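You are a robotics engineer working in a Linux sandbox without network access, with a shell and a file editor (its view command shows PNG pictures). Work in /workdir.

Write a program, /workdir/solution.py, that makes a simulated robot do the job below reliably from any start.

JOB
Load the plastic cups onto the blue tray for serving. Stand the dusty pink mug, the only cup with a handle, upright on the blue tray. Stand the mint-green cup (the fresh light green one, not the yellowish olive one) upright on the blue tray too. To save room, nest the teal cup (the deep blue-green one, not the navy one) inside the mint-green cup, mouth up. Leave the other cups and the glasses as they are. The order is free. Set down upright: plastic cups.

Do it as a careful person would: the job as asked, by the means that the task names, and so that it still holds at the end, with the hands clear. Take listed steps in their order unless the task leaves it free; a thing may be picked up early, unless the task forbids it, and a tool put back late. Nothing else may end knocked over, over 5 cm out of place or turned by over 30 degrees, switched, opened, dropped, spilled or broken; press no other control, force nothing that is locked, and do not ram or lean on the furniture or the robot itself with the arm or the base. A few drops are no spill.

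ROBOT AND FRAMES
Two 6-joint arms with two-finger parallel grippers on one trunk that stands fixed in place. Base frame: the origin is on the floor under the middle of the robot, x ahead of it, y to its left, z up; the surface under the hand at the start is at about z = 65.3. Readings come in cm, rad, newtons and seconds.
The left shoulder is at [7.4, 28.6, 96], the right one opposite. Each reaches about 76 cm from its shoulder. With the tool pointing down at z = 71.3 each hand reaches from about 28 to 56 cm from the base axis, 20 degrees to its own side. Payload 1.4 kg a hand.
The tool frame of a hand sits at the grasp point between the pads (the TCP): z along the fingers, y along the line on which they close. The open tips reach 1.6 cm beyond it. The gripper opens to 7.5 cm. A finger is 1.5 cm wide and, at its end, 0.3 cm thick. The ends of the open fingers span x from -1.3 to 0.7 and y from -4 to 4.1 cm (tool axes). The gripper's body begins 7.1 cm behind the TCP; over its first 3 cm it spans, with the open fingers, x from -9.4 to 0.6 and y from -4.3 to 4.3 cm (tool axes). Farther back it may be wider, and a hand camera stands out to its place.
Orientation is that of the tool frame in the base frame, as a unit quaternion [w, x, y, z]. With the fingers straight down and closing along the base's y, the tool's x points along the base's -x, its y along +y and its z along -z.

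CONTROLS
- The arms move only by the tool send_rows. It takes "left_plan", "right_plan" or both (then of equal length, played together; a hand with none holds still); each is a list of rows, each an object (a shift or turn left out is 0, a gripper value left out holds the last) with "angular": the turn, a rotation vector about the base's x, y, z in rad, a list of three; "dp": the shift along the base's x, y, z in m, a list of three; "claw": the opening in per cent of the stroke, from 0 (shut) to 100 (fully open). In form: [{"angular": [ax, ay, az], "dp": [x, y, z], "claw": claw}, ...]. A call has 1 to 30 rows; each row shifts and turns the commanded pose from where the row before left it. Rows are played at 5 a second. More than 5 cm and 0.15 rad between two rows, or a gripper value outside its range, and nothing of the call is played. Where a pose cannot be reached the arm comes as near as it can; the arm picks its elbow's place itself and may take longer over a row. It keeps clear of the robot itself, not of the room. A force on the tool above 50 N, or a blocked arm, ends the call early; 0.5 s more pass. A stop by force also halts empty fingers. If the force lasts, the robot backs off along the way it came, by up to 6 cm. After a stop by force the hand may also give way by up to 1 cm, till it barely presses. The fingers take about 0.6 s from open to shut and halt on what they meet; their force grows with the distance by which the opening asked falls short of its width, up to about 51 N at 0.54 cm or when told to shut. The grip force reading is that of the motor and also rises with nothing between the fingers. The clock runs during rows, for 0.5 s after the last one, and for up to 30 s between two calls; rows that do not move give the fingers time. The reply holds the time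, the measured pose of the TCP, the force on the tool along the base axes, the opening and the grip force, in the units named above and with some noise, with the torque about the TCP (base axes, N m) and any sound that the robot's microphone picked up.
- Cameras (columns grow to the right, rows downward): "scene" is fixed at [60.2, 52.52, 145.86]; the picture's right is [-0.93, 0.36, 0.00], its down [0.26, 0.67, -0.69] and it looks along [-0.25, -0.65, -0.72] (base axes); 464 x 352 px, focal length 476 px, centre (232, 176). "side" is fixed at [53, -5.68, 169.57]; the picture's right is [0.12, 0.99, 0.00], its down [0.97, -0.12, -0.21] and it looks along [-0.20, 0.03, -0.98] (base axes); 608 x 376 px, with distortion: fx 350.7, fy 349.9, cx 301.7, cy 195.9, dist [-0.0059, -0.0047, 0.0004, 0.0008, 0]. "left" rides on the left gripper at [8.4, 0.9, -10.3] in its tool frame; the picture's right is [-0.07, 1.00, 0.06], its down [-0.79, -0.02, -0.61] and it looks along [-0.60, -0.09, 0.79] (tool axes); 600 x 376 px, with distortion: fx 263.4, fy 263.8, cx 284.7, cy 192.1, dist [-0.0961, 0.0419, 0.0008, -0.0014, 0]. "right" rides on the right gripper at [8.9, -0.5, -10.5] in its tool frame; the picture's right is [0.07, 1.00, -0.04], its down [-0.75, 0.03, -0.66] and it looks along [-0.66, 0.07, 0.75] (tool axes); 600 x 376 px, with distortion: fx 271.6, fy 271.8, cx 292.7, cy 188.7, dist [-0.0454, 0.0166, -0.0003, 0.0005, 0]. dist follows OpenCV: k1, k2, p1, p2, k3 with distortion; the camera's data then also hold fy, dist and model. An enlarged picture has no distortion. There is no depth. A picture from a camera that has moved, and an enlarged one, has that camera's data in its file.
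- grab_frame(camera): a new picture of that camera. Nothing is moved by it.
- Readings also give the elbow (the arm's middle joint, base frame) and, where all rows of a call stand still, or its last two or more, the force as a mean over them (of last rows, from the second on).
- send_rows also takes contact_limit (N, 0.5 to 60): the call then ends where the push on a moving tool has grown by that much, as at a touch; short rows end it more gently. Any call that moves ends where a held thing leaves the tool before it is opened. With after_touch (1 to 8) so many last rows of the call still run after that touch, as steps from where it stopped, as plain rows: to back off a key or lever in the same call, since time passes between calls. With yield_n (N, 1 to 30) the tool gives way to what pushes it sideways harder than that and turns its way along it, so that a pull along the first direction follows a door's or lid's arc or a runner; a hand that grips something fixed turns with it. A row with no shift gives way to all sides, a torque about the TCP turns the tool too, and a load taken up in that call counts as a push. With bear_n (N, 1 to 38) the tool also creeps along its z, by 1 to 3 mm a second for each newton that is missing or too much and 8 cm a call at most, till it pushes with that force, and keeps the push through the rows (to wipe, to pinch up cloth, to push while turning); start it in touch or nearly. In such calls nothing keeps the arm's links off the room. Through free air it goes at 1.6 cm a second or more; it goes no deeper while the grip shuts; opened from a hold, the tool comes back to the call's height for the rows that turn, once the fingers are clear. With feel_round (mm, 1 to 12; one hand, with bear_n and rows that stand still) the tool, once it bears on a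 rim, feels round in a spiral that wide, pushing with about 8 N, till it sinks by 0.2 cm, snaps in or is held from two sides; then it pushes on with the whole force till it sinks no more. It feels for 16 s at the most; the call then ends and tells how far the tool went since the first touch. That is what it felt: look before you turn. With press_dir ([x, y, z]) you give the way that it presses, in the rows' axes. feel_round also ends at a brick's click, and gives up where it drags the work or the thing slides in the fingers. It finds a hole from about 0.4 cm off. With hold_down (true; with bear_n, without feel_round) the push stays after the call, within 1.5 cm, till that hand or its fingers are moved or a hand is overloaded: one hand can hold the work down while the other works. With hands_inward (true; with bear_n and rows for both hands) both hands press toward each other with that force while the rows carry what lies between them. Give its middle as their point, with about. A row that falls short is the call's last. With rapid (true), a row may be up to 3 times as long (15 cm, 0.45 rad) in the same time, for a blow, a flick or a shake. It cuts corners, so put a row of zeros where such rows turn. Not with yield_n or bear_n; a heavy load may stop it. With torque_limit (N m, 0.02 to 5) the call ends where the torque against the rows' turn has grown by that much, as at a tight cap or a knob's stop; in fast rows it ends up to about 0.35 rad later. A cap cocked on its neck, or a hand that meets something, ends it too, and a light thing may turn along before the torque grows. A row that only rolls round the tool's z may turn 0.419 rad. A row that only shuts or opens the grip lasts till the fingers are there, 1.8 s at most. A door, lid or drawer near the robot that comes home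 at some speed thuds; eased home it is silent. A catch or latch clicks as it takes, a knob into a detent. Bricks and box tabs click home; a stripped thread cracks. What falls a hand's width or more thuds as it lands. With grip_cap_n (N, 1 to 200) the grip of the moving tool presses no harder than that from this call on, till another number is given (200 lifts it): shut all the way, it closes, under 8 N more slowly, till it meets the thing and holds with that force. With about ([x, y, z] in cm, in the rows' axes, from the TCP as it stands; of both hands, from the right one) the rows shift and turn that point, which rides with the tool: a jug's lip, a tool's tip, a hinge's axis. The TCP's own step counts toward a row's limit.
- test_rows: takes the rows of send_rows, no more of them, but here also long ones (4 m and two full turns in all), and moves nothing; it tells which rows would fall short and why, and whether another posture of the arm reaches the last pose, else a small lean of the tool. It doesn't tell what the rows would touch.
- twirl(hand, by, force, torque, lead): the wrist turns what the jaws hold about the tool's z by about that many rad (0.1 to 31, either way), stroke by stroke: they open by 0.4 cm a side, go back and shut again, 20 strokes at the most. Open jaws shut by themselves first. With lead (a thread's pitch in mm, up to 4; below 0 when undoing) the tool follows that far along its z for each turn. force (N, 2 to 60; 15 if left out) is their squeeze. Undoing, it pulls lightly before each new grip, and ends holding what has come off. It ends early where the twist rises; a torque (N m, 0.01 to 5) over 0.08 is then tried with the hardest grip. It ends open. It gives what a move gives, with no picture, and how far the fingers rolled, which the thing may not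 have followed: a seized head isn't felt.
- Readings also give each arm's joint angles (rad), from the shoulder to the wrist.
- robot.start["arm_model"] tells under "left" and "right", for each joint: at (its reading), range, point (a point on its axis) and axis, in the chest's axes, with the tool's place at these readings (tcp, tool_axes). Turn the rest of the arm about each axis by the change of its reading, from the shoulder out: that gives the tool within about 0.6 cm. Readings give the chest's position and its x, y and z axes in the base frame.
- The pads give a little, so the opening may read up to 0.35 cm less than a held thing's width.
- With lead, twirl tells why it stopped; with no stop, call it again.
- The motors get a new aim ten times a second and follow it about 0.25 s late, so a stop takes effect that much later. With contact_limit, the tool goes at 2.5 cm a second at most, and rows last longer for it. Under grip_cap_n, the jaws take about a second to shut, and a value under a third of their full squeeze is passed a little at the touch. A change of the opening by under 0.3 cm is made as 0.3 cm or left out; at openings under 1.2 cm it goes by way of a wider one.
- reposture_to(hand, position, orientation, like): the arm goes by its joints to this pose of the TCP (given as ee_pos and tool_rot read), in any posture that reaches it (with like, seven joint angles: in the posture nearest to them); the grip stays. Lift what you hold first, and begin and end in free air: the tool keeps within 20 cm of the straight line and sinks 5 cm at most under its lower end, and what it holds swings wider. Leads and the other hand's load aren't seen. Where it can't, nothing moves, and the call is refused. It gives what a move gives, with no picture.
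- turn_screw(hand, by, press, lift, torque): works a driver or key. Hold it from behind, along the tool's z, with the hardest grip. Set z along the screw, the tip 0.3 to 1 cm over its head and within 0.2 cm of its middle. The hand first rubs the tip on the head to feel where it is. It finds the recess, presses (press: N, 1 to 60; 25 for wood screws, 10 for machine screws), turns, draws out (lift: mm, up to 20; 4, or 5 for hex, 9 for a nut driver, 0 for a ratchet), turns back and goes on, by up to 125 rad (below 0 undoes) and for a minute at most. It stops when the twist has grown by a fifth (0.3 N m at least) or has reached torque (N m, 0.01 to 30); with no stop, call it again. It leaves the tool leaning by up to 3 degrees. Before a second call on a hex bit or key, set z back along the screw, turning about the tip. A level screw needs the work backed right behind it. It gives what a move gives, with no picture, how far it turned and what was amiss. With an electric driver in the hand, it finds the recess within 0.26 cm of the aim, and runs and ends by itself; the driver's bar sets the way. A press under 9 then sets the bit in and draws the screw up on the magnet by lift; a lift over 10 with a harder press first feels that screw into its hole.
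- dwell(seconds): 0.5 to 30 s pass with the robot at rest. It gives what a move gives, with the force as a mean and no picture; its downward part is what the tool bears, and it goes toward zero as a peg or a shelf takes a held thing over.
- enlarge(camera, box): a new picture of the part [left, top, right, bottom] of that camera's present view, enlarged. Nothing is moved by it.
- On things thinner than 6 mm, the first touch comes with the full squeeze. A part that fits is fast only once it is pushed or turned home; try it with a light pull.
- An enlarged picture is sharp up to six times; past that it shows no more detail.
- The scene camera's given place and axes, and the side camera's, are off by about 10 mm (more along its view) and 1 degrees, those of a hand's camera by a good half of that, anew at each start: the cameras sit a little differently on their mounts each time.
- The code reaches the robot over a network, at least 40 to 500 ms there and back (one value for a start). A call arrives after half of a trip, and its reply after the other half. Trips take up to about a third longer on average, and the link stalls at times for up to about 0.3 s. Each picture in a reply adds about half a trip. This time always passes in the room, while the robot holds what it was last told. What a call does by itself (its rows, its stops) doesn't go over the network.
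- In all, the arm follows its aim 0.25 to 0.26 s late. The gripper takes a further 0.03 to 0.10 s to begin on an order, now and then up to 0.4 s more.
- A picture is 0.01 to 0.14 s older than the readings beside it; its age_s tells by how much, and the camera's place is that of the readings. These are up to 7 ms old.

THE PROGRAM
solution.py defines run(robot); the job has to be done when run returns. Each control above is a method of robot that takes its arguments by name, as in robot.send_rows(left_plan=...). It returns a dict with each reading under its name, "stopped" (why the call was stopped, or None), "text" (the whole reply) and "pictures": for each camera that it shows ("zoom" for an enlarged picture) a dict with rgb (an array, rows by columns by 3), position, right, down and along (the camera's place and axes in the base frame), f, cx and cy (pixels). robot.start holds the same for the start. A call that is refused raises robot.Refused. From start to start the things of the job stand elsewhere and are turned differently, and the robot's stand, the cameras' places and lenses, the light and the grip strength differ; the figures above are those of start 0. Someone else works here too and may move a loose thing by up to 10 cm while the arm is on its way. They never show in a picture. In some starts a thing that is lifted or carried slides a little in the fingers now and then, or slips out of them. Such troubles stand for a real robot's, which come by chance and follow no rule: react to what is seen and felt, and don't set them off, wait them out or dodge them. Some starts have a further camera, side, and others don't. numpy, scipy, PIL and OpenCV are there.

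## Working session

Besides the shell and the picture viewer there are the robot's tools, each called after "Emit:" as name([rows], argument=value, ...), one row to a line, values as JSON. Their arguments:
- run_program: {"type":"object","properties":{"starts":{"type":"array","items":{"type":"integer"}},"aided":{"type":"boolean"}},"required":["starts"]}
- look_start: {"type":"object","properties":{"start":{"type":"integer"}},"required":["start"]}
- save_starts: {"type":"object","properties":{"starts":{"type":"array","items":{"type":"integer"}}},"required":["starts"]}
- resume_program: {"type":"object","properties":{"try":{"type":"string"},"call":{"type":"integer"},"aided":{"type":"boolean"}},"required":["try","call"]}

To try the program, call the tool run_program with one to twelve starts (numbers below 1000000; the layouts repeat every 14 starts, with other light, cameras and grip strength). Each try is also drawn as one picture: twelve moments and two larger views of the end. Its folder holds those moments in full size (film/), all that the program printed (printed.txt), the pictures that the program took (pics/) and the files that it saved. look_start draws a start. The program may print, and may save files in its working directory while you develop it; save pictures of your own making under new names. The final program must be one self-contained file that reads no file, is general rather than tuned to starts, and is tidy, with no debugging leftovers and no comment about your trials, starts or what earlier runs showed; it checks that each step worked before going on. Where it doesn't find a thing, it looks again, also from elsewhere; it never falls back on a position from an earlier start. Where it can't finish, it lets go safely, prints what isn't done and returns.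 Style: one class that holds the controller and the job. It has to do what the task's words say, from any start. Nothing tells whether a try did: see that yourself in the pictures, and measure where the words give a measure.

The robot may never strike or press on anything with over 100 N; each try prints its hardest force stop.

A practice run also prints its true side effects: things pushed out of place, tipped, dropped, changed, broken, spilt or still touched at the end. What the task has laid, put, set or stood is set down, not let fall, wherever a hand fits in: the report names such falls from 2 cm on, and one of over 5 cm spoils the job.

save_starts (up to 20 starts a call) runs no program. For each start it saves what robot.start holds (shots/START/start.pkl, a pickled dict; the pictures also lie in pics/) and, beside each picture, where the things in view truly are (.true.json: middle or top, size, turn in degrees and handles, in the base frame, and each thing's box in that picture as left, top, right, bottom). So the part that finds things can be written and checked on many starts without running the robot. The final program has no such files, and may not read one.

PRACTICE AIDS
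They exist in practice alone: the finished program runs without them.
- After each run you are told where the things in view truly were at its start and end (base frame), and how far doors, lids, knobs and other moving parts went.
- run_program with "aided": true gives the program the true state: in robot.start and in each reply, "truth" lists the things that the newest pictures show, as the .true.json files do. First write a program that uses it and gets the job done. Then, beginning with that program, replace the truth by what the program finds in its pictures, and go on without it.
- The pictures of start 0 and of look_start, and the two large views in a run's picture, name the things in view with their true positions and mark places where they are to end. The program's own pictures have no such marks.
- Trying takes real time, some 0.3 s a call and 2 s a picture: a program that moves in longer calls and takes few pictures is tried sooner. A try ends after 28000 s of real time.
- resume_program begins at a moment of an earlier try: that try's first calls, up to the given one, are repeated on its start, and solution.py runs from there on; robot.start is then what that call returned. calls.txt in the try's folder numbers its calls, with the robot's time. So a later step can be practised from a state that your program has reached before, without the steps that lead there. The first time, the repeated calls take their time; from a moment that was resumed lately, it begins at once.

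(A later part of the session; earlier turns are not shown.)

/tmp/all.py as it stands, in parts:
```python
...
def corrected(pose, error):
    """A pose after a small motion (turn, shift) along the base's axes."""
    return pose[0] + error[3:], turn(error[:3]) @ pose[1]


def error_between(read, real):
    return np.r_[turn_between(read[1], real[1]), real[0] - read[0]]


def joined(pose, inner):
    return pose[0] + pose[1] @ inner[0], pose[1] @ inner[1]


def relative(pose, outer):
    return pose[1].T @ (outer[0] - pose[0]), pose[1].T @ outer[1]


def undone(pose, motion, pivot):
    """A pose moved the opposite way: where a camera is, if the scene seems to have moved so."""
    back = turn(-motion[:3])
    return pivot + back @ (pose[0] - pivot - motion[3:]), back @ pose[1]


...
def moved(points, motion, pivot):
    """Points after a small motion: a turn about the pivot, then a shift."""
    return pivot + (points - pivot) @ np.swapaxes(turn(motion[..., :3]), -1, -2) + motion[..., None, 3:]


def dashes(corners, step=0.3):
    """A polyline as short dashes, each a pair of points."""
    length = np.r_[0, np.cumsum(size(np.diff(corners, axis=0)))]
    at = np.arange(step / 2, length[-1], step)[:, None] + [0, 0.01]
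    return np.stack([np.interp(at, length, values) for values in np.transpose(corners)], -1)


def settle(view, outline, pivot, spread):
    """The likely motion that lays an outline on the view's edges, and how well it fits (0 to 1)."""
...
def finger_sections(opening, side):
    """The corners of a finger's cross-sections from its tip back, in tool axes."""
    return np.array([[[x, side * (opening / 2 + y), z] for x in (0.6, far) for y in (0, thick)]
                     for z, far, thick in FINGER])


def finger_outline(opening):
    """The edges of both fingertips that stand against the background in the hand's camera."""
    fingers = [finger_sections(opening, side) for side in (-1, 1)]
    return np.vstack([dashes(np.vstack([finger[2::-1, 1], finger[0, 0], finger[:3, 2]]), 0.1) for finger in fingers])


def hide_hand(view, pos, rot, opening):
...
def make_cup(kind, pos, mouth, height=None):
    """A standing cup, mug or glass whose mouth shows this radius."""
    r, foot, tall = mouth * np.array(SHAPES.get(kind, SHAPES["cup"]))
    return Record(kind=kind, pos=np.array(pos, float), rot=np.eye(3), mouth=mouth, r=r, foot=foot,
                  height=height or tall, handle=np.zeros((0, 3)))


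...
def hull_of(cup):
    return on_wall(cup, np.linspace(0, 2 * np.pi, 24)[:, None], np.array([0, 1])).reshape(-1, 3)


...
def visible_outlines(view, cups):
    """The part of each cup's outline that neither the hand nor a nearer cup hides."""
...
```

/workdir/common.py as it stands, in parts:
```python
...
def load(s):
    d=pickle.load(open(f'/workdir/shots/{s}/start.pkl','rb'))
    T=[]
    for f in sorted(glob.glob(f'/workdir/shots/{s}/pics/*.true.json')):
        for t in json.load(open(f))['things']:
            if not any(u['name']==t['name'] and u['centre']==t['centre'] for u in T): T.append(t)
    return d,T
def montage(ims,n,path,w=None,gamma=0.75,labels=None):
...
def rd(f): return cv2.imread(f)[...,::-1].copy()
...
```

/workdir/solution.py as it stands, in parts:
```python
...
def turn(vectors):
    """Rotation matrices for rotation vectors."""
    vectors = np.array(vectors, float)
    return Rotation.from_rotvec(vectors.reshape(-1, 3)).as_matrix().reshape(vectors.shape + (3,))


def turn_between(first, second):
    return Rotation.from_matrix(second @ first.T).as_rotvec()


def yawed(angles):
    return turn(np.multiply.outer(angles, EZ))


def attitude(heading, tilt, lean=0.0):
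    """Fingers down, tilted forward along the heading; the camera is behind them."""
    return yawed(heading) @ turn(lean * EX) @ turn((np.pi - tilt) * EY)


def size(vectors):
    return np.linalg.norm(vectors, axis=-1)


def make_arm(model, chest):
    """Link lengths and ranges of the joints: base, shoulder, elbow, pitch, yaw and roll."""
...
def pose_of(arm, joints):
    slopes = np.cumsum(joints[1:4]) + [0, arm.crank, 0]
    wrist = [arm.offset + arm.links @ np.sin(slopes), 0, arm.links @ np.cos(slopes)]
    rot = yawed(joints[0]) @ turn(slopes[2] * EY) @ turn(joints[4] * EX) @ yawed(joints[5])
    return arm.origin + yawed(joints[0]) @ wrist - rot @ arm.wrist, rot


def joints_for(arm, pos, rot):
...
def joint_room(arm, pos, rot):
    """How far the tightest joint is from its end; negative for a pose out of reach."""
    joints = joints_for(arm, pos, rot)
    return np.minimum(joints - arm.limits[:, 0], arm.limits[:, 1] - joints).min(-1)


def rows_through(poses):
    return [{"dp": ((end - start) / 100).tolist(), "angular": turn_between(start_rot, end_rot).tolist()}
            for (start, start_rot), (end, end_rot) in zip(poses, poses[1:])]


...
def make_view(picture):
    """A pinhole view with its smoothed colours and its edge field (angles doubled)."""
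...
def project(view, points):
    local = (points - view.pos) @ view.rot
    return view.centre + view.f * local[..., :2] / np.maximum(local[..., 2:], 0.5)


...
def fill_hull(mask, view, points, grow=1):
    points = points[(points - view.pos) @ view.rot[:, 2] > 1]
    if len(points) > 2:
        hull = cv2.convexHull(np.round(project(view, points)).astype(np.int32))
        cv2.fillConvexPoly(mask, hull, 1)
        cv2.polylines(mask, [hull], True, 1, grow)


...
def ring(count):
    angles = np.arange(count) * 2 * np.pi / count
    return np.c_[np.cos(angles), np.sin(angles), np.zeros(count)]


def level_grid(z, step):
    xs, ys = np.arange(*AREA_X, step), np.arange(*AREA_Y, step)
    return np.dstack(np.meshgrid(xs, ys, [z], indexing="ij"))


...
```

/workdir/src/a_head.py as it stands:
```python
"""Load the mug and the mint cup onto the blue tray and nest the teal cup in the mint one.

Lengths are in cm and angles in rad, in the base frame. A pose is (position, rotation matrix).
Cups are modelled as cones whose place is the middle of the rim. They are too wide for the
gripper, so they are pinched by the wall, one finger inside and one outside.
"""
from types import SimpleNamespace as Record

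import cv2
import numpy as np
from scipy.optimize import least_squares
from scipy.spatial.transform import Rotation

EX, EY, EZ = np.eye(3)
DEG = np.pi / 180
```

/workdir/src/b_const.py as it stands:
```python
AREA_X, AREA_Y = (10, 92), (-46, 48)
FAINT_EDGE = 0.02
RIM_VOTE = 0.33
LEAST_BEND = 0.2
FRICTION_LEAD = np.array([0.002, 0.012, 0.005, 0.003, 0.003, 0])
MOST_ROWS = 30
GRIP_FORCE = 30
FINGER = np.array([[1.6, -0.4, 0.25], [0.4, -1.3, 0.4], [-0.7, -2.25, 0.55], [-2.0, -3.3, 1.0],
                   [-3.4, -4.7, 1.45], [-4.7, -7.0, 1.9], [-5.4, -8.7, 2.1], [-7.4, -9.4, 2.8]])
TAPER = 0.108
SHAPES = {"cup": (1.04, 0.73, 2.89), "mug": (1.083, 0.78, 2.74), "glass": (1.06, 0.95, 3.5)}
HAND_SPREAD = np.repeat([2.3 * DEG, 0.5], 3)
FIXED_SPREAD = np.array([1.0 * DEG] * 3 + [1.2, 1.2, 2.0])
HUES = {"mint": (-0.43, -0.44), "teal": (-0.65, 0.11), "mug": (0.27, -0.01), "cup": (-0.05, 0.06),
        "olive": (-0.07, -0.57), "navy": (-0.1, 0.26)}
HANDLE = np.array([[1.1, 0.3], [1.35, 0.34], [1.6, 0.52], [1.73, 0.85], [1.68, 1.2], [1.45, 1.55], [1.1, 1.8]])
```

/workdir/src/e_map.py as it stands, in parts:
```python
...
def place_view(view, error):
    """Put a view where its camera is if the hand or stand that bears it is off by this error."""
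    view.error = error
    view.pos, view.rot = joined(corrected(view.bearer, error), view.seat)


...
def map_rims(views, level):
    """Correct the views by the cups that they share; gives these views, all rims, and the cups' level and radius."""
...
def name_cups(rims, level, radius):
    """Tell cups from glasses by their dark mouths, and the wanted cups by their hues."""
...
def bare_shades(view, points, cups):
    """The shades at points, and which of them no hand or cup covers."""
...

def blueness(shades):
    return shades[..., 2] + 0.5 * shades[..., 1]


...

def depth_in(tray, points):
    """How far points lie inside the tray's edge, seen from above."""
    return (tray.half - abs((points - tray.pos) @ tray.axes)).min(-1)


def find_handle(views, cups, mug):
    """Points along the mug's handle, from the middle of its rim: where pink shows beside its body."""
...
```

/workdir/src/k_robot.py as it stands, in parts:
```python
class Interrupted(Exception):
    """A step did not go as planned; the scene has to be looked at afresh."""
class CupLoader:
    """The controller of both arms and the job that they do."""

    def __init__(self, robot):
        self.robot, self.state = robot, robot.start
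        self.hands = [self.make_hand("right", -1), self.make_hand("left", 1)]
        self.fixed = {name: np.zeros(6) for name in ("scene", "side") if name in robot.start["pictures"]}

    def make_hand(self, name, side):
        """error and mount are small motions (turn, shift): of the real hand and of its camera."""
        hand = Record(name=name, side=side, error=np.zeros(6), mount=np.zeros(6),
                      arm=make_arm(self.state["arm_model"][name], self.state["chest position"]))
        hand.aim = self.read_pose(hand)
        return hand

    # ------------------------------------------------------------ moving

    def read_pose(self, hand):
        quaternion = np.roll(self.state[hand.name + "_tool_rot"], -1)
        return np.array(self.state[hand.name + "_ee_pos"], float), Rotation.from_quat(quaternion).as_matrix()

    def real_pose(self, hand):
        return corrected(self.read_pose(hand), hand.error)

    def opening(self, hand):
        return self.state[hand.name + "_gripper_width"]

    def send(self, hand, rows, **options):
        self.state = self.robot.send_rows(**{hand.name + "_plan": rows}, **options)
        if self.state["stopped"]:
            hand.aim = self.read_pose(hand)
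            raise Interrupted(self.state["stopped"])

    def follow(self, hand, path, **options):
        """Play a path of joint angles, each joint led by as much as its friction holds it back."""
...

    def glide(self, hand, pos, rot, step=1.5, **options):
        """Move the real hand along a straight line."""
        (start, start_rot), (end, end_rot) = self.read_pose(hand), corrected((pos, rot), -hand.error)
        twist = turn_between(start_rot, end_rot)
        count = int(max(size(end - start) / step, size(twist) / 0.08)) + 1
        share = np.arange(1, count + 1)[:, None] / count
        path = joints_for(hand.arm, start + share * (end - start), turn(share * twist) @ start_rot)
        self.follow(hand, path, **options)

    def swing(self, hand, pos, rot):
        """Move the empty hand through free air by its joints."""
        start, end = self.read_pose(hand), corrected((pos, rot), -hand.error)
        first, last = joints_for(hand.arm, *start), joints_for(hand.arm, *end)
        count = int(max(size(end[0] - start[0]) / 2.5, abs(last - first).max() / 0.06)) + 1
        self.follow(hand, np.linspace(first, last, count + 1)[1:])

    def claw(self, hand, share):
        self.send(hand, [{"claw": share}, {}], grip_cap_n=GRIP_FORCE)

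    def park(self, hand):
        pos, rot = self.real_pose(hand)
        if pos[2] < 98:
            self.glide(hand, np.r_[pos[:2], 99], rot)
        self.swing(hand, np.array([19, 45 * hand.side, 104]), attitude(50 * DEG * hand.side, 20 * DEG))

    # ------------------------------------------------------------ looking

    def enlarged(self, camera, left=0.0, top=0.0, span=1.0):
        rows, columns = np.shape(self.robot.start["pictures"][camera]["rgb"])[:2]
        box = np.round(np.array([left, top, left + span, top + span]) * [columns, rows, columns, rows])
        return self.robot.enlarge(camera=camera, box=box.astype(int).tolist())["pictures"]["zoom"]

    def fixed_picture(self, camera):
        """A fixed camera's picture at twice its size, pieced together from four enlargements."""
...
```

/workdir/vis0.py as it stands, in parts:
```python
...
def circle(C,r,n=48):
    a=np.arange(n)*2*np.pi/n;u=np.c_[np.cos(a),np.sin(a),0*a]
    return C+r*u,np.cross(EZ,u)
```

```bash
cd /workdir && cat >> src/b_const.py <<'E'
PINCH_DEPTH = 2.2
PINCH_OPENING = 3.0
NEST_RISE = 0.305
TRAY_FLOOR, TRAY_WALL = 0.4, 2.0
TRUNK_FRONT, TRUNK_TOP = 15, 83
HEADINGS = np.arange(-180, 180, 6) * DEG
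SURVEY_POSES = ((50, 18, 100, -15, 22), (42, 2, 115, -12, 24), (33, 12, 95, -15, 18), (29, 14, 10, 6, 0))
GOOD_FIT = 0.45
ROUNDS = 8
E
cat > src/f_plan.py <<'E'


# ---------------------------------------------------------------- planning

def hand_balls():
    """The hand as balls (x, y, z, radius) in tool axes: fingers, camera, its stalk, wrist."""
    balls = [[x, side * (PINCH_OPENING / 2 + thick), z, 0] for z, far, thick in FINGER
             for x in np.linspace(far, 0.6, int((0.6 - far) / 2) + 2) for side in (-1, 1)]
    balls += [[9, 0, -11, 2]] + [[x, 0, -11, 0.7] for x in (0, 2, 4, 6)]
    return np.array(balls + [[-4.4, 0, z, 3.2] for z in (-10, -13, -17, -21, -24)])


def load_balls(cup, grip):
    """The hand with the cup in it; grip is the hand's pose in the cup's axes."""
    wall = np.vstack([ring(12) * (cup.r + (cup.foot - cup.r) * depth) - cup.height * depth * EZ
                      for depth in (0, 0.35, 0.7, 1)])
    points = (np.vstack([wall, cup.handle]) - grip[0]) @ grip[1]
    return np.vstack([hand_balls(), np.c_[points, 0.5 * (np.arange(len(points)) >= len(wall))]])


def posts_of(cups, but=None):
    """Cups and handles as upright posts (x, y, top, radius)."""
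    return np.array([np.r_[cup.pos, cup.r] for cup in cups if cup is not but] +
                    [np.r_[cup.pos + cup.rot @ point + 0.5 * EZ, 0.6] for cup in cups for point in cup.handle[:5]])


def clearance(balls, pos, rot, posts):
    """For each pose, the least gap between the balls and the posts or the robot's trunk."""
    points = pos[:, None] + balls[:, :3] @ np.swapaxes(rot, -1, -2)
    beside = np.dstack([size(points[:, :, None, :2] - posts[:, :2]) - posts[:, 3], points[..., 0] - TRUNK_FRONT - 2])
    above = points[..., 2:] - np.r_[posts[:, 2], TRUNK_TOP + 2]
    gaps = np.hypot(np.maximum(beside, 0), np.maximum(above, 0)) + np.minimum(np.maximum(beside, above), 0)
    return (gaps.min(2) - balls[:, 3]).min(1)


def pinch(cup, side, tilt):
    """The hand's pose, from the middle of the rim, with the wall between the pads."""
    rot = attitude(0.0, tilt, -side * TAPER)
    finger = finger_sections(0, 1)
    edge = dashes(np.vstack([finger[::-1, 0], finger[:, 2]]), 0.1)[:, 0] @ rot.T
    z = -PINCH_DEPTH - edge[:, 2].min()
    sunk = edge[edge[:, 2] + z < 0, 0]
    return np.array([-(sunk.min() + sunk.max()) / 2, side * (cup.r - 0.2 + TAPER * z), z]), rot


def room_for(hand, pos, rot):
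    return joint_room(hand.arm, *corrected((pos, rot), -hand.error))


def rate_poses(hand, places, grip, rise, balls, posts):
    """The hand's poses all round cups at these places, rated by reach and by free space."""
    spin = yawed(HEADINGS)
    pos = places[:, None] + spin @ grip[0]
    rot = np.broadcast_to(spin @ grip[1], pos.shape + (3,))
    room = np.minimum(room_for(hand, pos, rot), room_for(hand, pos + rise * EZ, rot))
    worth, within = np.full(room.shape, -np.inf), room > 0.03
    gap, room = clearance(balls, pos[within], rot[within], posts), room[within]
    rating = np.minimum(gap, 3) + 3 * np.minimum(gap - 1, 0) + 4 * np.minimum(room, 0.5) + 8 * np.minimum(room - 0.15, 0)
    worth[within] = np.where(gap > -0.3, rating, -np.inf)
    return worth, pos, rot


def drawn_in(hand, pos, rot):
    """Positions drawn toward the shoulder as far as the arm needs to reach them."""
    inward, pulls = (hand.arm.origin - pos) * [1, 1, 0], np.arange(0, 14, 0.2)[:, None]
    tried = pos + pulls[..., None] * inward / size(inward)[:, None]
    best = np.argmax(np.minimum(room_for(hand, tried, rot), 0.02) - 0.001 * pulls, axis=0)
    return tried[best, np.arange(len(pos))]


def straight(start, end, step):
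    twist = turn_between(start[1], end[1])
    count = int(max(size(end[0] - start[0]) / step, size(twist) / 0.07)) + 1
    share = np.arange(1, count + 1)[:, None] / count
    return start[0] + share * (end[0] - start[0]), turn(share * twist) @ start[1]


def best_route(hand, start, end, balls, posts):
    """The lowest way up, across and down that keeps clear: its cost and its poses."""
    routes = []
    for height in max(start[0][2], end[0][2]) + np.arange(0, 16, 1.5):
        corners = [start, *[(np.r_[pos[:2], height], rot) for pos, rot in (start, end)], end]
        pos, rot = map(np.concatenate, zip(*(straight(a, b, 1.3) for a, b in zip(corners, corners[1:]))))
        pos = drawn_in(hand, pos, rot)
        away = np.minimum(size((pos - start[0])[:, :2]), size((pos - end[0])[:, :2]))
        lack = np.maximum(np.minimum(0.3 + away, 2.5) - clearance(balls, pos, rot, posts), 0)
        routes.append((lack.sum() + 5 * (room_for(hand, pos, rot) < -0.02).sum() + 0.05 * (height - start[0][2]), pos, rot))
    return min(routes, key=lambda route: route[0])
E
python - <<'E'
s=open('src/e_map.py').read()
i=s.index('def blueness');j=s.index('def depth_in')
s=s[:i]+'''def blue_patch(views, cups, top):
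    """The points of the largest blue area on the level of the tray's edge."""
    grid = level_grid(top, 0.25)
    shades, seen = map(np.array, zip(*(bare_shades(view, grid, cups) for view in views)))
    blue = cv2.blur((shades @ [0, 0.5, 1] * seen).sum(0) / (seen.sum(0) + 0.01), (3, 3))
    mask = cv2.morphologyEx((blue > 0.5 * np.percentile(blue, 96)).astype(np.uint8), cv2.MORPH_OPEN, np.ones((9, 9)))
    count, labels, stats, _ = cv2.connectedComponentsWithStats(mask)
    return grid[labels == (1 + stats[1:, cv2.CC_STAT_AREA].argmax() if count > 1 else -1)]


def find_tray(views, cups, top):
    """The blue rectangle: its middle, its two axes and its half sizes."""
    patch = blue_patch(views, cups, top)
    if len(patch) < 5000:
        raise Interrupted("the blue tray is not in sight")
    middle, sides, angle = cv2.minAreaRect(patch[:, :2].astype(np.float32))
    return Record(pos=np.r_[middle, top], axes=yawed(angle * DEG)[:, :2], half=np.array(sides) / 2)


'''+s[j:]
open('src/e_map.py','w').write(s)
k=open('src/k_robot.py').read()
i=k.index('    def __init__');j=k.index('    # ------------------------------------------------------------ moving')
k=k[:i]+'''    def __init__(self, robot):
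        self.robot, self.state = robot, robot.start
        self.hands = [self.make_hand("right", -1), self.make_hand("left", 1)]
        self.fixed = [Record(name=name, error=np.zeros(6), grey=None)
                      for name in ("scene", "side") if name in robot.start["pictures"]]
        self.cups, self.tray, self.table, self.level = [], None, None, 79.0

    def make_hand(self, name, side):
        hand = Record(name=name, side=side, error=np.zeros(6), seat=None, load=None,
                      arm=make_arm(self.state["arm_model"][name], self.state["chest position"]))
        hand.aim = self.read_pose(hand)
        return hand

'''+k[j:]
i=k.index('    def glide');j=k.index('    def swing')
k=k[:i]+'''    def travel(self, hand, pos, rot, **options):
        """Move the real hand through a series of poses."""
        self.follow(hand, joints_for(hand.arm, *corrected((pos, rot), -hand.error)), **options)

    def glide(self, hand, pos, rot, step=0.8, **options):
        self.travel(hand, *straight(self.real_pose(hand), (pos, rot), step), **options)

    def reach(self, hand, pos, rot, step=0.8):
        """Glide to a pose and correct what the soft joints leave over."""
        aim = pos
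        for attempt in range(3):
            self.glide(hand, aim, rot, step)
            miss = pos - self.real_pose(hand)[0]
            if size(miss) < 0.2:
                return
            if size(miss) > 1.5:
                raise Interrupted("the hand did not get to its place")
            aim = aim + attempt * miss

    def rise(self, hand, height):
        pos, rot = self.real_pose(hand)
        if pos[2] < height:
            path, rots = straight((pos, rot), (np.r_[pos[:2], height], rot), 1.5)
            self.travel(hand, drawn_in(hand, path, rots), rots)

'''+k[j:]
i=k.index('    def claw');j=k.index('    # ------------------------------------------------------------ looking')
k=k[:i]+'''    def claw(self, hand, opening):
        self.send(hand, [{"claw": 100 * opening / FULL_OPENING}, {}], grip_cap_n=GRIP_FORCE)

    def park(self, hand):
        pos = np.array([19, 45 * hand.side, 104])
        if size(self.real_pose(hand)[0] - pos) > 4:
            self.rise(hand, min(99, self.level + 13) if self.cups else 99)
            self.swing(hand, pos, attitude(50 * DEG * hand.side, 20 * DEG))

'''+k[j:]
open('src/k_robot.py','w').write(k)
E
echo "FULL_OPENING = 7.5" >> src/b_const.py
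cat > src/l_look.py <<'E'

    def fixed_view(self, camera, picture):
        view = make_view(picture)
        view.bearer, view.seat = (view.pos, view.rot), (np.zeros(3), np.eye(3))
        view.source, view.spread, view.grey = camera, FIXED_SPREAD, camera.grey
        place_view(view, camera.error)
        return view

    def hand_view(self, hand):
        view = make_view(self.enlarged(hand.name))
        view.bearer, view.seat, view.source, view.spread = self.read_pose(hand), hand.seat, hand, HAND_SPREAD
        place_view(view, hand.error)
        hide_hand(view, *self.real_pose(hand), self.opening(hand))
        return view

    def find_seat(self, hand, pos, rot):
        """Find where the camera sits on the hand, from the fingertips before two backgrounds."""
        self.claw(hand, FULL_OPENING)
        before = make_view(self.enlarged(hand.name))
        self.swing(hand, pos, rot)
        view = make_view(self.enlarged(hand.name))
        view.pos, view.rot = relative(self.read_pose(hand), (view.pos, view.rot))
        view.field = (view.field + before.field) / 2
        motion, fit = settle(view, finger_outline(self.opening(hand)), 0, np.repeat([0.6 * DEG, 0.6], 3))
        if fit < GOOD_FIT:
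            raise Interrupted("the fingertips do not show clearly")
        hand.seat = undone((view.pos, view.rot), motion, 0)

    def sweep(self, hand, shift):
        """Views of the table from this hand."""
        poses = [(np.array([x, y * hand.side, 100]) + shift,
                  attitude(-hand.side * heading * DEG, tilt * DEG, hand.side * lean * DEG))
                 for x, y, heading, tilt, lean in SURVEY_POSES]
        if hand.seat is None:
            self.find_seat(hand, *poses[0])
        self.claw(hand, 0)
        views = []
        for pose in poses:
            self.swing(hand, *pose)
            views.append(self.hand_view(hand))
        self.park(hand)
        return views

    def survey(self, shift):
        """Map the table afresh with all cameras."""
        views = [self.fixed_view(camera, self.fixed_picture(camera.name)) for camera in self.fixed]
        for hand in self.hands:
            views += self.sweep(hand, shift)
        views, rims, self.level, radius = map_rims(views, self.level)
        for source in self.fixed + self.hands:
            own = [view for view in views if view.source is source]
            if own:
                source.error, source.grey = np.mean([view.error for view in own], axis=0), own[0].grey
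        self.cups, self.table = name_cups(rims, self.level, radius)
        mint, teal, mug = map(self.cup, ("mint", "teal", "mug"))
        if teal and not mint and teal.pos[2] > self.level + 0.6 * NEST_RISE * teal.height:
            self.cups.append(make_cup("mint", np.r_[teal.pos[:2], self.level + TRAY_FLOOR], radius))
        if mug:
            mug.handle = find_handle(views, self.cups, mug)
        self.tray = find_tray(views, self.cups, self.table + TRAY_WALL)

    def cup(self, kind):
        return next((cup for cup in self.cups if cup.kind == kind), None)

    def others(self, cup):
        return [other for other in self.cups if other is not cup]

    def see_load(self, hand, view):
        """Check that the cup is still held and see how it hangs in the fingers."""
        cup, pose = hand.load.cup, self.real_pose(hand)
        if self.opening(hand) < HELD_WIDTH:
            raise Interrupted(f"the {cup.kind} cup is not in the fingers")
        cup.pos, cup.rot = joined(pose, relative(hand.load.grip, (np.zeros(3), np.eye(3))))
        for scale in (1, 0.4):
            motion, fit = settle(view, visible_outlines(view, [cup])[0], pose[0], scale * np.repeat([6 * DEG, 0.5], 3))
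            if fit > GOOD_FIT:
                cup.pos, cup.rot = moved(cup.pos, motion, pose[0])[0], turn(motion[:3]) @ cup.rot
        hand.load.grip = relative((cup.pos, cup.rot), pose)
        fill_hull(view.blind, view, hull_of(cup), 9)

    def look(self, hand, target=None):
        """Correct the hand's pose by the standing cups, then check and correct the target's place."""
        view, pose = self.hand_view(hand), self.real_pose(hand)
        if hand.load:
            self.see_load(hand, view)
        standing = self.others(hand.load and hand.load.cup)
        outline = np.vstack(visible_outlines(view, standing))
        motion, fit = settle(view, outline[::len(outline) // 400 + 1], pose[0], np.repeat([1.3 * DEG, 0.4], 3))
        if fit > GOOD_FIT and len(outline) > 60:
            hand.error = error_between(view.bearer, undone(pose, motion, pose[0]))
            place_view(view, hand.error)
        if target:
            outline = visible_outlines(view, [target] + [cup for cup in standing if cup is not target])[0]
            if len(outline) < 30:
                return False
            motion, fit = settle(view, outline, target.pos, np.array([0, 0, 0, 0.5, 0.5, 0.15]))
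            if fit < GOOD_FIT or size(motion) > 1.2:
                raise Interrupted(f"the {target.kind} cup is not where it was")
            target.pos = target.pos + motion[3:] * [1, 1, 0]
            hand.error = hand.error - motion * [0, 0, 0, 0, 0, 1]
        return True

    def check_tray(self):
        views = [self.fixed_view(camera, self.enlarged(camera.name)) for camera in self.fixed if camera.grey is not None]
        if views:
            patch = blue_patch(views, self.cups, self.tray.pos[2])
            if len(patch) > 2000 and np.mean(depth_in(self.tray, patch) < -1.5) > 0.04:
                raise Interrupted("the tray is not where it was")
E
echo "HELD_WIDTH = 0.1" >> src/b_const.py
cat > src/m_job.py <<'E'

    # ------------------------------------------------------------ the job

    def goal_of(self, cup):
        """Where the cup's rim may end, how good each place is, and the free height needed above it."""
        if cup.kind == "teal":
            mint = self.cup("mint")
            return Record(places=mint.pos[None] + NEST_RISE * cup.height * EZ, worth=np.zeros((1, 1)),
                          rise=(1 - NEST_RISE) * cup.height + 2, beneath=mint, on_tray=False)
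        places = level_grid(self.table + TRAY_FLOOR + cup.height, 2.5).reshape(-1, 3)
        margin = depth_in(self.tray, places) - cup.foot - 3.5
        return Record(places=places[margin > 0], worth=0.5 * np.minimum(margin[margin > 0], 2)[:, None],
                      rise=TRAY_WALL + 2.5, beneath=None, on_tray=True)

    def rate_goal(self, hand, cup, grip, goal):
        headroom = cup.height + 2 if cup.kind == "mint" and goal.on_tray else goal.rise
        worth, pos, rot = rate_poses(hand, goal.places, grip, headroom, load_balls(cup, grip),
                                     posts_of(self.others(cup), goal.beneath))
        return worth + goal.worth, pos, rot

    def plan_grasp(self, cup, goal):
        """The hand and pose that suit both the cup's place and its goal best."""
        options = []
        for hand, side, tilt in product(self.hands, (-1, 1), range(0, 66, 5)):
            grip = pinch(cup, side, tilt * DEG)
            (worth,), (pos,), (rot,) = rate_poses(hand, cup.pos[None], grip, NEAR, hand_balls(), posts_of(self.cups, cup))
            worth = worth - (room_for(hand, pos + cup.height * EZ, rot) < 0) - abs(tilt - 12) / 10
            best = np.argsort(-worth)[:8]
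            if worth[best[0]] > -np.inf:
                grip = relative((cup.pos, cup.rot), (pos[best[0]], rot[best[0]]))
                onward = self.rate_goal(hand, cup, grip, goal)[0].max()
                options += [(worth[k] + onward, hand, pos[k], rot[k]) for k in best]
        for worth, hand, pos, rot in sorted(options, key=lambda option: -option[0])[:60]:
            if worth > -np.inf and self.allowed(hand, pos, rot):
                return hand, pos, rot
        return None

    def allowed(self, hand, pos, rot):
        """Whether the robot lets the hand swing over this pose and come down to it."""
        descent = [corrected((place, rot), -hand.error) for place in
                   [*drawn_in(hand, pos + np.outer([HOVER, NEAR], EZ), rot), pos - [0.5, 0, 0.5]]]
        swing = np.linspace(joints_for(hand.arm, *hand.aim), joints_for(hand.arm, *descent[0]), 12)
        rows = rows_through([hand.aim] + [pose_of(hand.arm, joints) for joints in swing[1:-1]] + descent)
        rows[0]["claw"] = 100 * PINCH_OPENING / FULL_OPENING
        return "fall short" not in self.robot.test_rows(**{hand.name + "_plan": rows})["text"]

    def pick(self, hand, cup, pos, rot):
        """Come down in stages, looking at each, and pinch the wall."""
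        offset = pos - cup.pos
        self.claw(hand, PINCH_OPENING)
        self.swing(hand, drawn_in(hand, pos[None] + HOVER * EZ, rot)[0], rot)
        seen = self.look(hand, cup)
        for height in (NEAR + 3, NEAR):
            rot = self.real_pose(hand)[1]
            self.reach(hand, drawn_in(hand, cup.pos[None] + offset + height * EZ, rot)[0], rot, 1.3)
            seen |= self.look(hand, cup)
        if not seen:
            raise Interrupted(f"the {cup.kind} cup does not show from the hand")
        self.reach(hand, cup.pos + offset + (NEAR - 0.8) * EZ, rot)
        self.reach(hand, cup.pos + offset, rot, 0.6)
        self.look(hand, cup)
        if size(cup.pos + offset - self.real_pose(hand)[0]) > 0.35:
            self.reach(hand, cup.pos + offset, rot, 0.4)
        self.claw(hand, 0)
        hand.load = Record(cup=cup, origin=cup.pos, grip=relative((cup.pos, cup.rot), self.real_pose(hand)))
        if self.opening(hand) > HELD_WIDTH:
            self.glide(hand, self.real_pose(hand)[0] + 2 * EZ, rot, 0.5)
        self.look(hand)

    def carry(self, hand, goal):
        """Take the held cup to above the best of its goal's places; gives that place."""
        cup, grip, start = hand.load.cup, hand.load.grip, self.real_pose(hand)
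        worth, pos, rot = self.rate_goal(hand, cup, grip, goal)
        worth = worth - 0.4 * abs(joints_for(hand.arm, pos, rot) - joints_for(hand.arm, *start))[..., 5]
        routes = []
        for k in zip(*np.unravel_index(np.argsort(-worth, axis=None)[:6], worth.shape)):
            if worth[k] > -np.inf:
                cost, *path = best_route(hand, start, (pos[k] + goal.rise * EZ, rot[k]),
                                         load_balls(cup, grip), posts_of(self.others(cup)))
                routes.append((cost - worth[k], path, goal.places[k[0]]))
        if not routes:
            raise Interrupted(f"there is no way to set the {cup.kind} cup down as it is held")
        _, path, place = min(routes, key=lambda route: route[0])
        self.travel(hand, *path)
        return place

    def holding_pose(self, hand, place):
        """The hand's pose that brings the held cup's foot under place, as upright as the arm allows."""
        cup, (grip_pos, grip_rot), rot = hand.load.cup, hand.load.grip, self.real_pose(hand)[1]
        lean = np.cross(rot @ grip_rot[2], EZ)
        for share in (1, 0.7, 0.4, 0):
            upright = turn(share * lean) @ rot
            pos = place - cup.height * EZ + upright @ grip_rot.T @ (grip_pos + cup.height * EZ)
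            if room_for(hand, pos, upright) > 0:
                break
        return pos, upright

    def set_down(self, hand, goal):
        cup, beneath = hand.load.cup, goal.beneath
        place = self.carry(hand, goal)
        for height in (goal.rise - 0.5, goal.rise - 1) if beneath else (2.0,):
            self.look(hand, beneath)
            if beneath:
                place = np.r_[beneath.pos[:2], place[2]]
            self.reach(hand, *self.holding_pose(hand, place + height * EZ))
        if goal.on_tray:
            self.check_tray()
        if beneath:
            self.glide(hand, *self.holding_pose(hand, place + 3 * EZ), 0.5)
        self.look(hand, beneath)
        pos, rot = self.holding_pose(hand, place)
        self.glide(hand, pos - (0.1 if beneath else 0.5) * EZ, rot, 0.35)
        if self.real_pose(hand)[0][2] > pos[2] + 1.2:
            raise Interrupted(f"the {cup.kind} cup met something on the way down")
        self.let_go(hand)
        cup.pos, cup.rot = place, turn(np.cross(cup.rot[:, 2], EZ)) @ cup.rot
        self.look(hand, cup)

    def let_go(self, hand):
        hand.load = None
        self.claw(hand, 2.2)
        self.rise(hand, self.real_pose(hand)[0][2] + NEAR)

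    def clear_hands(self):
        """Put back whatever is held and take both hands out of the way."""
        for hand in sorted(self.hands, key=lambda hand: hand.load is None):
            if hand.load and self.opening(hand) > HELD_WIDTH:
                self.set_down(hand, Record(places=hand.load.origin[None], worth=0, rise=NEAR, beneath=None, on_tray=False))
            elif hand.load:
                self.let_go(hand)
            self.park(hand)

    def undone_steps(self):
        mint, teal, mug = map(self.cup, ("mint", "teal", "mug"))
        on_tray = [cup.kind for cup in (mint, mug)
                   if cup and self.tray and depth_in(self.tray, cup.pos) > cup.foot + 2]
        nested = mint and teal and size(teal.pos - mint.pos - NEST_RISE * teal.height * EZ) < 1.2
        return [kind for kind in STEPS if not (nested if kind == "teal" else kind in on_tray)]

    def do_step(self, kind):
        cup = self.cup(kind)
        if not cup or kind == "teal" and "mint" in self.undone_steps():
            return
        goal = self.goal_of(cup)
        plan = self.plan_grasp(cup, goal)
        if plan:
            hand, pos, rot = plan
            self.pick(hand, cup, pos, rot)
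            self.set_down(hand, goal)
            self.park(hand)

    def run(self):
        for attempt in range(ROUNDS):
            try:
                self.clear_hands()
                self.survey(ring(5)[attempt % 5] * min(attempt, 3))
                if not self.undone_steps():
                    print("The mug and the nested cups stand on the blue tray.")
                    return
                for kind in self.undone_steps():
                    self.do_step(kind)
            except (Interrupted, self.robot.Refused) as reason:
                print("Looking again:", reason)
        print("Not done:", "; ".join(STEPS[kind] for kind in self.undone_steps()))


def run(robot):
    CupLoader(robot).run()
E
cat >> src/b_const.py <<'E'
HOVER, NEAR = 13, 4
STEPS = {"mint": "stand the mint cup on the blue tray", "teal": "nest the teal cup in the mint cup",
         "mug": "stand the mug on the blue tray"}
E
sed -i 's/^from types import/from itertools import product\nfrom types import/' src/a_head.py
cat > shim.py <<'E'


def run(robot):
    import sys,pickle,time,traceback,inspect
    G=globals();real=sys.stdout;sys.stdout=open('out.txt','w',1);np.set_printoptions(precision=1,suppress=True,linewidth=220)
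    S=Record(truth=robot.start.get('truth'),ims=[],log=[],im=None,view=None,notes=[],surveys=[]);T0=S.truth;t0=time.time()
    class Proxy:
        start=robot.start;Refused=robot.Refused
        def __getattr__(s,n):
            def f(**k):
                r=getattr(robot,n)(**k)
                if r.get('truth') and n=='enlarge': S.truth=r['truth']
                if r.get('stopped'): print('  STOP',r['stopped'])
                if n=='test_rows' and 'fall short' in r['text']: print('  test',r['text'][:120])
                if n=='send_rows':
                    for l in r['text'].split('\n'):
                        if any(w in l for w in('sound','heard','thud','short')): print('  TEXT',l[:150])
                return r
            return f
    c=CupLoader(Proxy());_settle=settle
    def st(view,outline,pivot,spread):
        x,q=_settle(view,outline,pivot,spread);who=inspect.stack()[1].function
        print('    fit',who,len(outline),'%.2f'%q,x[:3]/DEG,np.round(x[3:],2).tolist())
        if view is not S.view: S.view=view;S.im=np.clip(255*(view.rgb/255)**.75,0,255).astype(np.uint8);S.ims.append(S.im);cv2.putText(S.im,'%d t%.0f'%(len(S.ims)-1,c.state['time']),(4,22),0,.8,(255,255,0),2)
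        if len(outline) and not(who=='see_load' and spread[3]>.3):
            for u in np.clip(project(view,moved(outline[:,0],x,pivot)),-9,9999): cv2.circle(S.im,tuple(int(a) for a in np.round(u)),1,(255,255,0) if q>GOOD_FIT else (255,0,0),-1)
        return x,q
    G['settle']=st
    _map=map_rims
    def mp(views,level):
        S.surveys.append(([dict(rgb=v.rgb.astype(np.uint8),**{k:getattr(v,k) for k in('pos','rot','f','centre')}) for v in views],level));return _map(views,level)
    G['map_rims']=mp
    def tr():
        if not S.truth: return ''
        return ' | '.join('%s %s t%s'%(t['name'][:4],t['centre'],t['tilt']) for t,u in zip(S.truth[:4],T0) if t['centre']!=u['centre'])
    def wrap(n,after):
        f=getattr(c,n)
        def g(*a,**k):
            r=None
            try: r=f(*a,**k);return r
            except Interrupted as e:
                if not hasattr(e,'n'): e.n=1;S.notes.append('t%.0f %s: %s'%(c.state['time'],n,str(e)[:60]))
                raise
            finally:
                try: after(r,*a)
                except Exception as e: print('shim',n,repr(e))
        setattr(c,n,g)
    def a_look(r,h,*a): print('  look %d t%.0f'%(len(S.ims)-1,c.state['time']),h.name[0],c.real_pose(h)[0],'w',c.opening(h),'err',h.error[:3]/DEG,h.error[3:],('tilt %.0f depth %.1f'%(np.arccos(min(1,h.load.cup.rot[2,2]))/DEG,h.load.grip[0][2]) if h.load else ''),tr())
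    def a_survey(r,*a): print('SURVEY t%.0f'%c.state['time'],'table',c.table,[(k.kind,k.pos) for k in c.cups if k.kind in STEPS],len(c.cups),c.tray and (c.tray.pos,c.tray.half),c.undone_steps())
    def a_plan(r,cup,goal):
        if r: h,p,R=r;s='%s %s hd%.0f t%.0f gap%.1f room%.2f'%(cup.kind,h.name[0],np.arctan2(-R[0,1],R[1,1])/DEG,np.arcsin(-R[2,0])/DEG,clearance(hand_balls(),p[None],R[None],posts_of(c.cups,cup))[0],room_for(h,p,R))
        else: s=cup.kind+' NO PLAN'
        print('PLAN',s);S.notes.append(s)
    def a_glide(r,h,p,R,*a): print('    glide',p,'miss',np.round(c.real_pose(h)[0]-p,2).tolist(),'F',c.state[h.name+'_wrist_force'])
    wrap('look',a_look);wrap('survey',a_survey);wrap('plan_grasp',a_plan);wrap('glide',a_glide)
    wrap('carry',lambda r,h,g:print('  carry to',r));wrap('claw',lambda r,h,o:print('    claw',o,c.opening(h),c.real_pose(h)[0]))
    for n in('pick','set_down','check_tray','clear_hands'): wrap(n,lambda *a:0)
    try: c.run()
    except Exception: traceback.print_exc(file=sys.stdout);S.notes.append(traceback.format_exc()[-400:])
    for i,im in enumerate(S.ims): cv2.imwrite('fit%02d.jpg'%i,im[...,::-1])
    pickle.dump(S.surveys,open('surveys.pkl','wb'))
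    sys.stdout.flush();sys.stdout=real;print(S.notes,'undone',c.undone_steps(),'real %.0fs'%(time.time()-t0))
E
cat > mk.sh <<'E'
cd /workdir; cat src/*.py shim.py > solution.py; python -m pyflakes solution.py 2>/dev/null; python -c "import ast;ast.parse(open('solution.py').read())"
E
cat > fits.py <<'E'
from common import *
import sys
d=sorted(glob.glob('runs/*_start%s'%sys.argv[1]))[-1];F=sorted(glob.glob(d+'/fit*.jpg'));idx=eval(sys.argv[2])
montage([rd(F[i]) for i in idx if i<len(F)],4,'v/a.png',w=450,gamma=1,labels=['']*99)
E
sh mk.sh
```

```text
(no output)
```

Emit:
run_program(starts=[29], aided=true)

```text
start 29: the program ran to its end; ended at 517 s after 278 calls; force stops 0; side effects: none; picture: runs/013_start29/film.png
truly, at the start (base frame, cm): mug middle [59.3, -12.4, 72.5], turned 101.0 degrees; tray middle [61.6, 8.3, 68.6], turned 84.0 degrees; mint plastic cup middle [42.2, -6.7, 72.4], turned -118.0 degrees; plastic cup middle [27.8, -6.4, 72.4], turned 82.0 degrees; slim glass middle [35.9, 9.5, 74.6], turned -33.0 degrees; faceted glass middle [35.9, 1.8, 73.7], turned 45.0 degrees; floral glass middle [38.9, 17.2, 74.0], turned 28.0 degrees; plastic cup middle [41.3, -15.2, 72.4], turned -72.0 degrees; plain highball glass middle [33.8, 24.9, 74.5], turned -22.0 degrees; navy plastic cup middle [49.0, -19.7, 72.4], turned -112.0 degrees; pale grey plastic cup middle [50.8, -10.7, 72.4], turned 88.0 degrees; short glass middle [37.6, 31.6, 72.1], turned 103.0 degrees; olive plastic cup middle [54.9, -26.3, 72.4], turned -71.0 degrees; short glass middle [41.0, 41.0, 72.1], turned 134.0 degrees; dark grey plastic cup middle [67.3, -18.1, 72.4], turned 99.0 degrees
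truly, at the end (base frame, cm): mug middle [49.4, 5.8, 72.9], turned 101.0 degrees; tray middle [61.6, 8.3, 68.6], turned 84.0 degrees; mint plastic cup middle [56.0, 11.4, 72.8], turned -102.0 degrees; plastic cup middle [56.0, 11.4, 75.7], turned -122.0 degrees; short glass middle [37.5, 52.2, 72.1], turned 94.0 degrees; short glass middle [41.0, 41.0, 72.1], turned 134.0 degrees; plain highball glass middle [33.8, 24.9, 74.5], turned -22.0 degrees; short glass middle [37.5, 61.0, 72.1], turned 103.0 degrees; short glass middle [37.6, 31.6, 72.1], turned 103.0 degrees
['mint l hd-18 t15 gap3.0 room0.74', 'teal l hd-120 t15 gap3.4 room0.63', 't139 look: the teal cup is not where it was', 'teal l hd-90 t15 gap4.9 room0.75', 't251 look: the mint cup is not where it was', 'teal l hd-90 t15 gap4.8 room0.76', 'mug r hd-30 t15 gap3.1 room0.56'] undone [] real 540s
```

```bash
cd /workdir && grep -v "^    " runs/013_start29/out.txt | cut -c1-200 | head -44; python fits.py 29 "range(2,22)"
```

```text
SURVEY t75 table 67.20748143637593 [('teal', array([27.9, -6.2, 76.9])), ('mug', array([ 59.8, -14.1,  77.1])), ('mint', array([42.4, -6.8, 76.7]))] 14 (array([62. ,  8.2, 69.2]), array([12. , 17.7]))
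PLAN mint l hd-18 t15 gap3.0 room0.74
  look 2 t91 l [42.6 -3.7 88.8] w 3.0 err [-0.5 -1.5 -2.5] [-0.1 -0.1 -0.2]  
  look 3 t93 l [42.8 -3.6 82.9] w 3.0 err [-0.4 -1.5 -2.4] [-0.1 -0.1 -0.5]  
  look 4 t95 l [42.7 -3.4 80.3] w 3.0 err [-0.5 -1.4 -2.4] [-0.1 -0.1 -0.4]  
  look 5 t99 l [42.7 -3.3 76.3] w 3.0 err [-0.4 -1.3 -2.1] [-0.1  0.1 -0.4]  
  look 6 t104 l [42.6 -3.2 78.1] w 0.45 err [-0.3 -1.  -2.2] [-0.2  0.  -0.3] tilt 3 depth -0.5 mint [42.1, -6.6, 74.2] t3
  carry to [52.5 11.5 77.2]
  look 7 t110 l [51.6 14.5 81.5] w 0.42 err [ 0.1 -1.7 -2.1] [-0.  -0.1  0.1] tilt 4 depth -0.2 mint [51.9, 11.2, 77.4] t3
  look 8 t112 l [51.6 14.8 79.1] w 0.42 err [ 0.3 -1.7 -1.6] [-0.   0.   0.2] tilt 0 depth -0.2 mint [52.2, 11.7, 74.8] t1
  look 9 t119 l [51.7 14.5 80.4] w 2.22 err [ 0.1 -1.7 -1.5] [-0.  -0.1 -0.1]  mint [52.3, 11.6, 72.8] t0
PLAN teal l hd-120 t15 gap3.4 room0.63
  look 10 t136 l [30.9 -7.5 89.3] w 3.02 err [-0.6 -1.4 -1.8] [ 0.2 -0.3 -0.2]  mint [52.3, 11.6, 72.8] t0
  look 11 t139 l [30.8 -7.2 83.4] w 3.02 err [-0.6 -1.6 -2.5] [ 0.2 -0.1 -0.2]  mint [52.3, 11.6, 72.8] t0 | plas [24.8, -12.4, 72.4] t0
Looking again: the teal cup is not where it was
SURVEY t199 table 67.30499655110278 [('mug', array([ 59.7, -14.4,  77. ])), ('mint', array([52.6, 11.5, 77. ])), ('teal', array([ 24.6, -12.5,  76.8]))] 14 (array([61.6,  7.8, 69.3]), array([12. , 17.
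PLAN teal l hd-90 t15 gap4.9 room0.75
  look 12 t214 l [ 27.5 -12.2  89.1] w 3.0 err [-0.7 -2.  -2. ] [-0.5 -0.3 -0.1]  mint [52.3, 11.6, 72.8] t0 | plas [24.8, -12.4, 72.4] t0
  look 13 t216 l [ 27.6 -12.1  83.1] w 3.0 err [-0.4 -2.2 -1.9] [-0.5 -0.3 -0.3]  mint [52.3, 11.6, 72.8] t0 | plas [24.8, -12.4, 72.4] t0
  look 14 t218 l [ 27.8 -11.9  80.4] w 3.0 err [-0.6 -2.3 -1.7] [-0.4 -0.2 -0.4]  mint [52.3, 11.6, 72.8] t0 | plas [24.8, -12.4, 72.4] t0
  look 15 t223 l [ 27.9 -11.9  76.3] w 3.0 err [-1.2 -2.2 -1.6] [-0.3 -0.1 -0.4]  mint [52.3, 11.6, 72.8] t0 | plas [24.8, -12.4, 72.4] t0
  look 16 t228 l [ 27.6 -11.5  78. ] w 0.48 err [-0.6 -1.4 -1.3] [-0.3  0.  -0.1] tilt 2 depth -0.7 mint [52.3, 11.6, 72.8] t0 | plas [24.7, -12.3, 74.1] t4
  carry to [52.6 11.5 80. ]
  look 17 t239 l [51.5 14.4 88.3] w 0.44 err [-0.2 -1.3 -2.1] [-0.1 -0.3  0.1] tilt 8 depth -0.7 mint [52.3, 11.6, 72.8] t0 | plas [51.4, 11.3, 84.7] t9
  look 18 t244 l [51.5 15.  87.6] w 0.44 err [-0.1 -1.1 -1.8] [-0.1 -0.1  0. ] tilt 1 depth -0.6 mint [52.3, 11.6, 72.8] t0 | plas [52.0, 12.0, 84.0] t1
  look 19 t251 l [51.6 14.8 83.5] w 0.45 err [-0.2 -1.  -2.2] [-0.2  0.4  0.5] tilt 3 depth -0.6 mint [54.0, 10.9, 73.2] t22 | plas [52.3, 11.1, 79.7] t2
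Looking again: the mint cup is not where it was
  carry to [ 24.6 -12.4  76.8]
  look 20 t262 l [ 26.8 -10.3  80.1] w 0.44 err [-0.5 -1.3 -2.3] [-0.6  0.3  0.2] tilt 2 depth -0.6 mint [56.1, 11.0, 72.8] t0 | plas [24.6, -12.2, 75.7] t3
  look 21 t267 l [ 27.2 -10.3  77.7] w 0.44 err [-0.6 -1.6 -2.4] [-0.6  0.3  0. ] tilt 1 depth -0.6 mint [56.1, 11.0, 72.8] t0 | plas [24.8, -12.2, 73.5] t2
  look 22 t272 l [ 27.2 -10.   80.1] w 2.24 err [-0.7 -1.7 -2.4] [-0.5  0.3 -0.2]  mint [56.1, 11.0, 72.8] t0 | plas [24.9, -12.3, 72.4] t0
SURVEY t333 table 67.31899940023274 [('mug', array([ 59.7, -14.4,  77. ])), ('mint', array([56.5, 10.8, 77. ])), ('teal', array([ 24.7, -12.5,  76.8]))] 14 (array([61.7,  7.7, 69.3]), array([11.9, 17.
PLAN teal l hd-90 t15 gap4.8 room0.76
  look 23 t348 l [ 27.4 -11.8  89.2] w 3.0 err [-0.6 -1.8 -2. ] [-0.4 -0.3 -0.2]  mint [56.1, 11.0, 72.8] t0 | plas [24.9, -12.3, 72.4] t0
  look 24 t352 l [ 27.8 -11.9  83. ] w 3.0 err [-1.  -2.3 -1.6] [-0.4 -0.2 -0.4]  mint [56.1, 11.0, 72.8] t0 | plas [24.9, -12.3, 72.4] t0
  look 25 t357 l [ 27.8 -11.9  80.1] w 3.0 err [-0.9 -2.4 -1.4] [-0.4 -0.2 -0.5]  mint [56.1, 11.0, 72.8] t0 | plas [24.9, -12.3, 72.4] t0
  look 26 t365 l [ 27.9 -11.9  76.4] w 3.0 err [-0.9 -2.1 -1.4] [-0.4 -0.1 -0.5]  mint [56.1, 11.0, 72.8] t0 | plas [24.9, -12.3, 72.4] t0
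  look 27 t370 l [ 28.  -11.7  78.8] w 0.45 err [-0.4 -1.2 -2. ] [-0.3  0.  -0.2] tilt 1 depth -0.4 mint [56.1, 11.0, 72.8] t0 | plas [25.0, -12.6, 74.6] t2
  carry to [56.5 10.8 80. ]
  look 28 t382 l [53.7 12.8 88.7] w 0.44 err [-0.3 -1.4 -2. ] [-0.3 -0.5  0.1] tilt 0 depth -0.5 mint [56.1, 11.0, 72.8] t0 | plas [55.8, 10.7, 84.8] t1
  look 29 t386 l [54.1 13.  88.2] w 0.44 err [-0.1 -1.7 -1.7] [-0.3 -0.4  0.2] tilt 0 depth -0.4 mint [56.1, 11.0, 72.8] t0 | plas [56.3, 11.0, 84.2] t1
  look 30 t394 l [54.  13.2 82.6] w 0.44 err [-0.2 -0.9 -2. ] [-0.  -0.3 -0.1] tilt 1 depth -0.5 mint [56.1, 11.0, 72.8] t0 | plas [56.0, 11.0, 78.9] t1
  look 31 t401 l [53.9 12.9 83.1] w 2.24 err [ 0.6 -1.3 -1.8] [ 0.2 -0.8 -0.3]  mint [56.0, 11.4, 72.8] t0 | plas [56.0, 11.4, 75.7] t0
PLAN mug r hd-30 t15 gap3.1 room0.56
```

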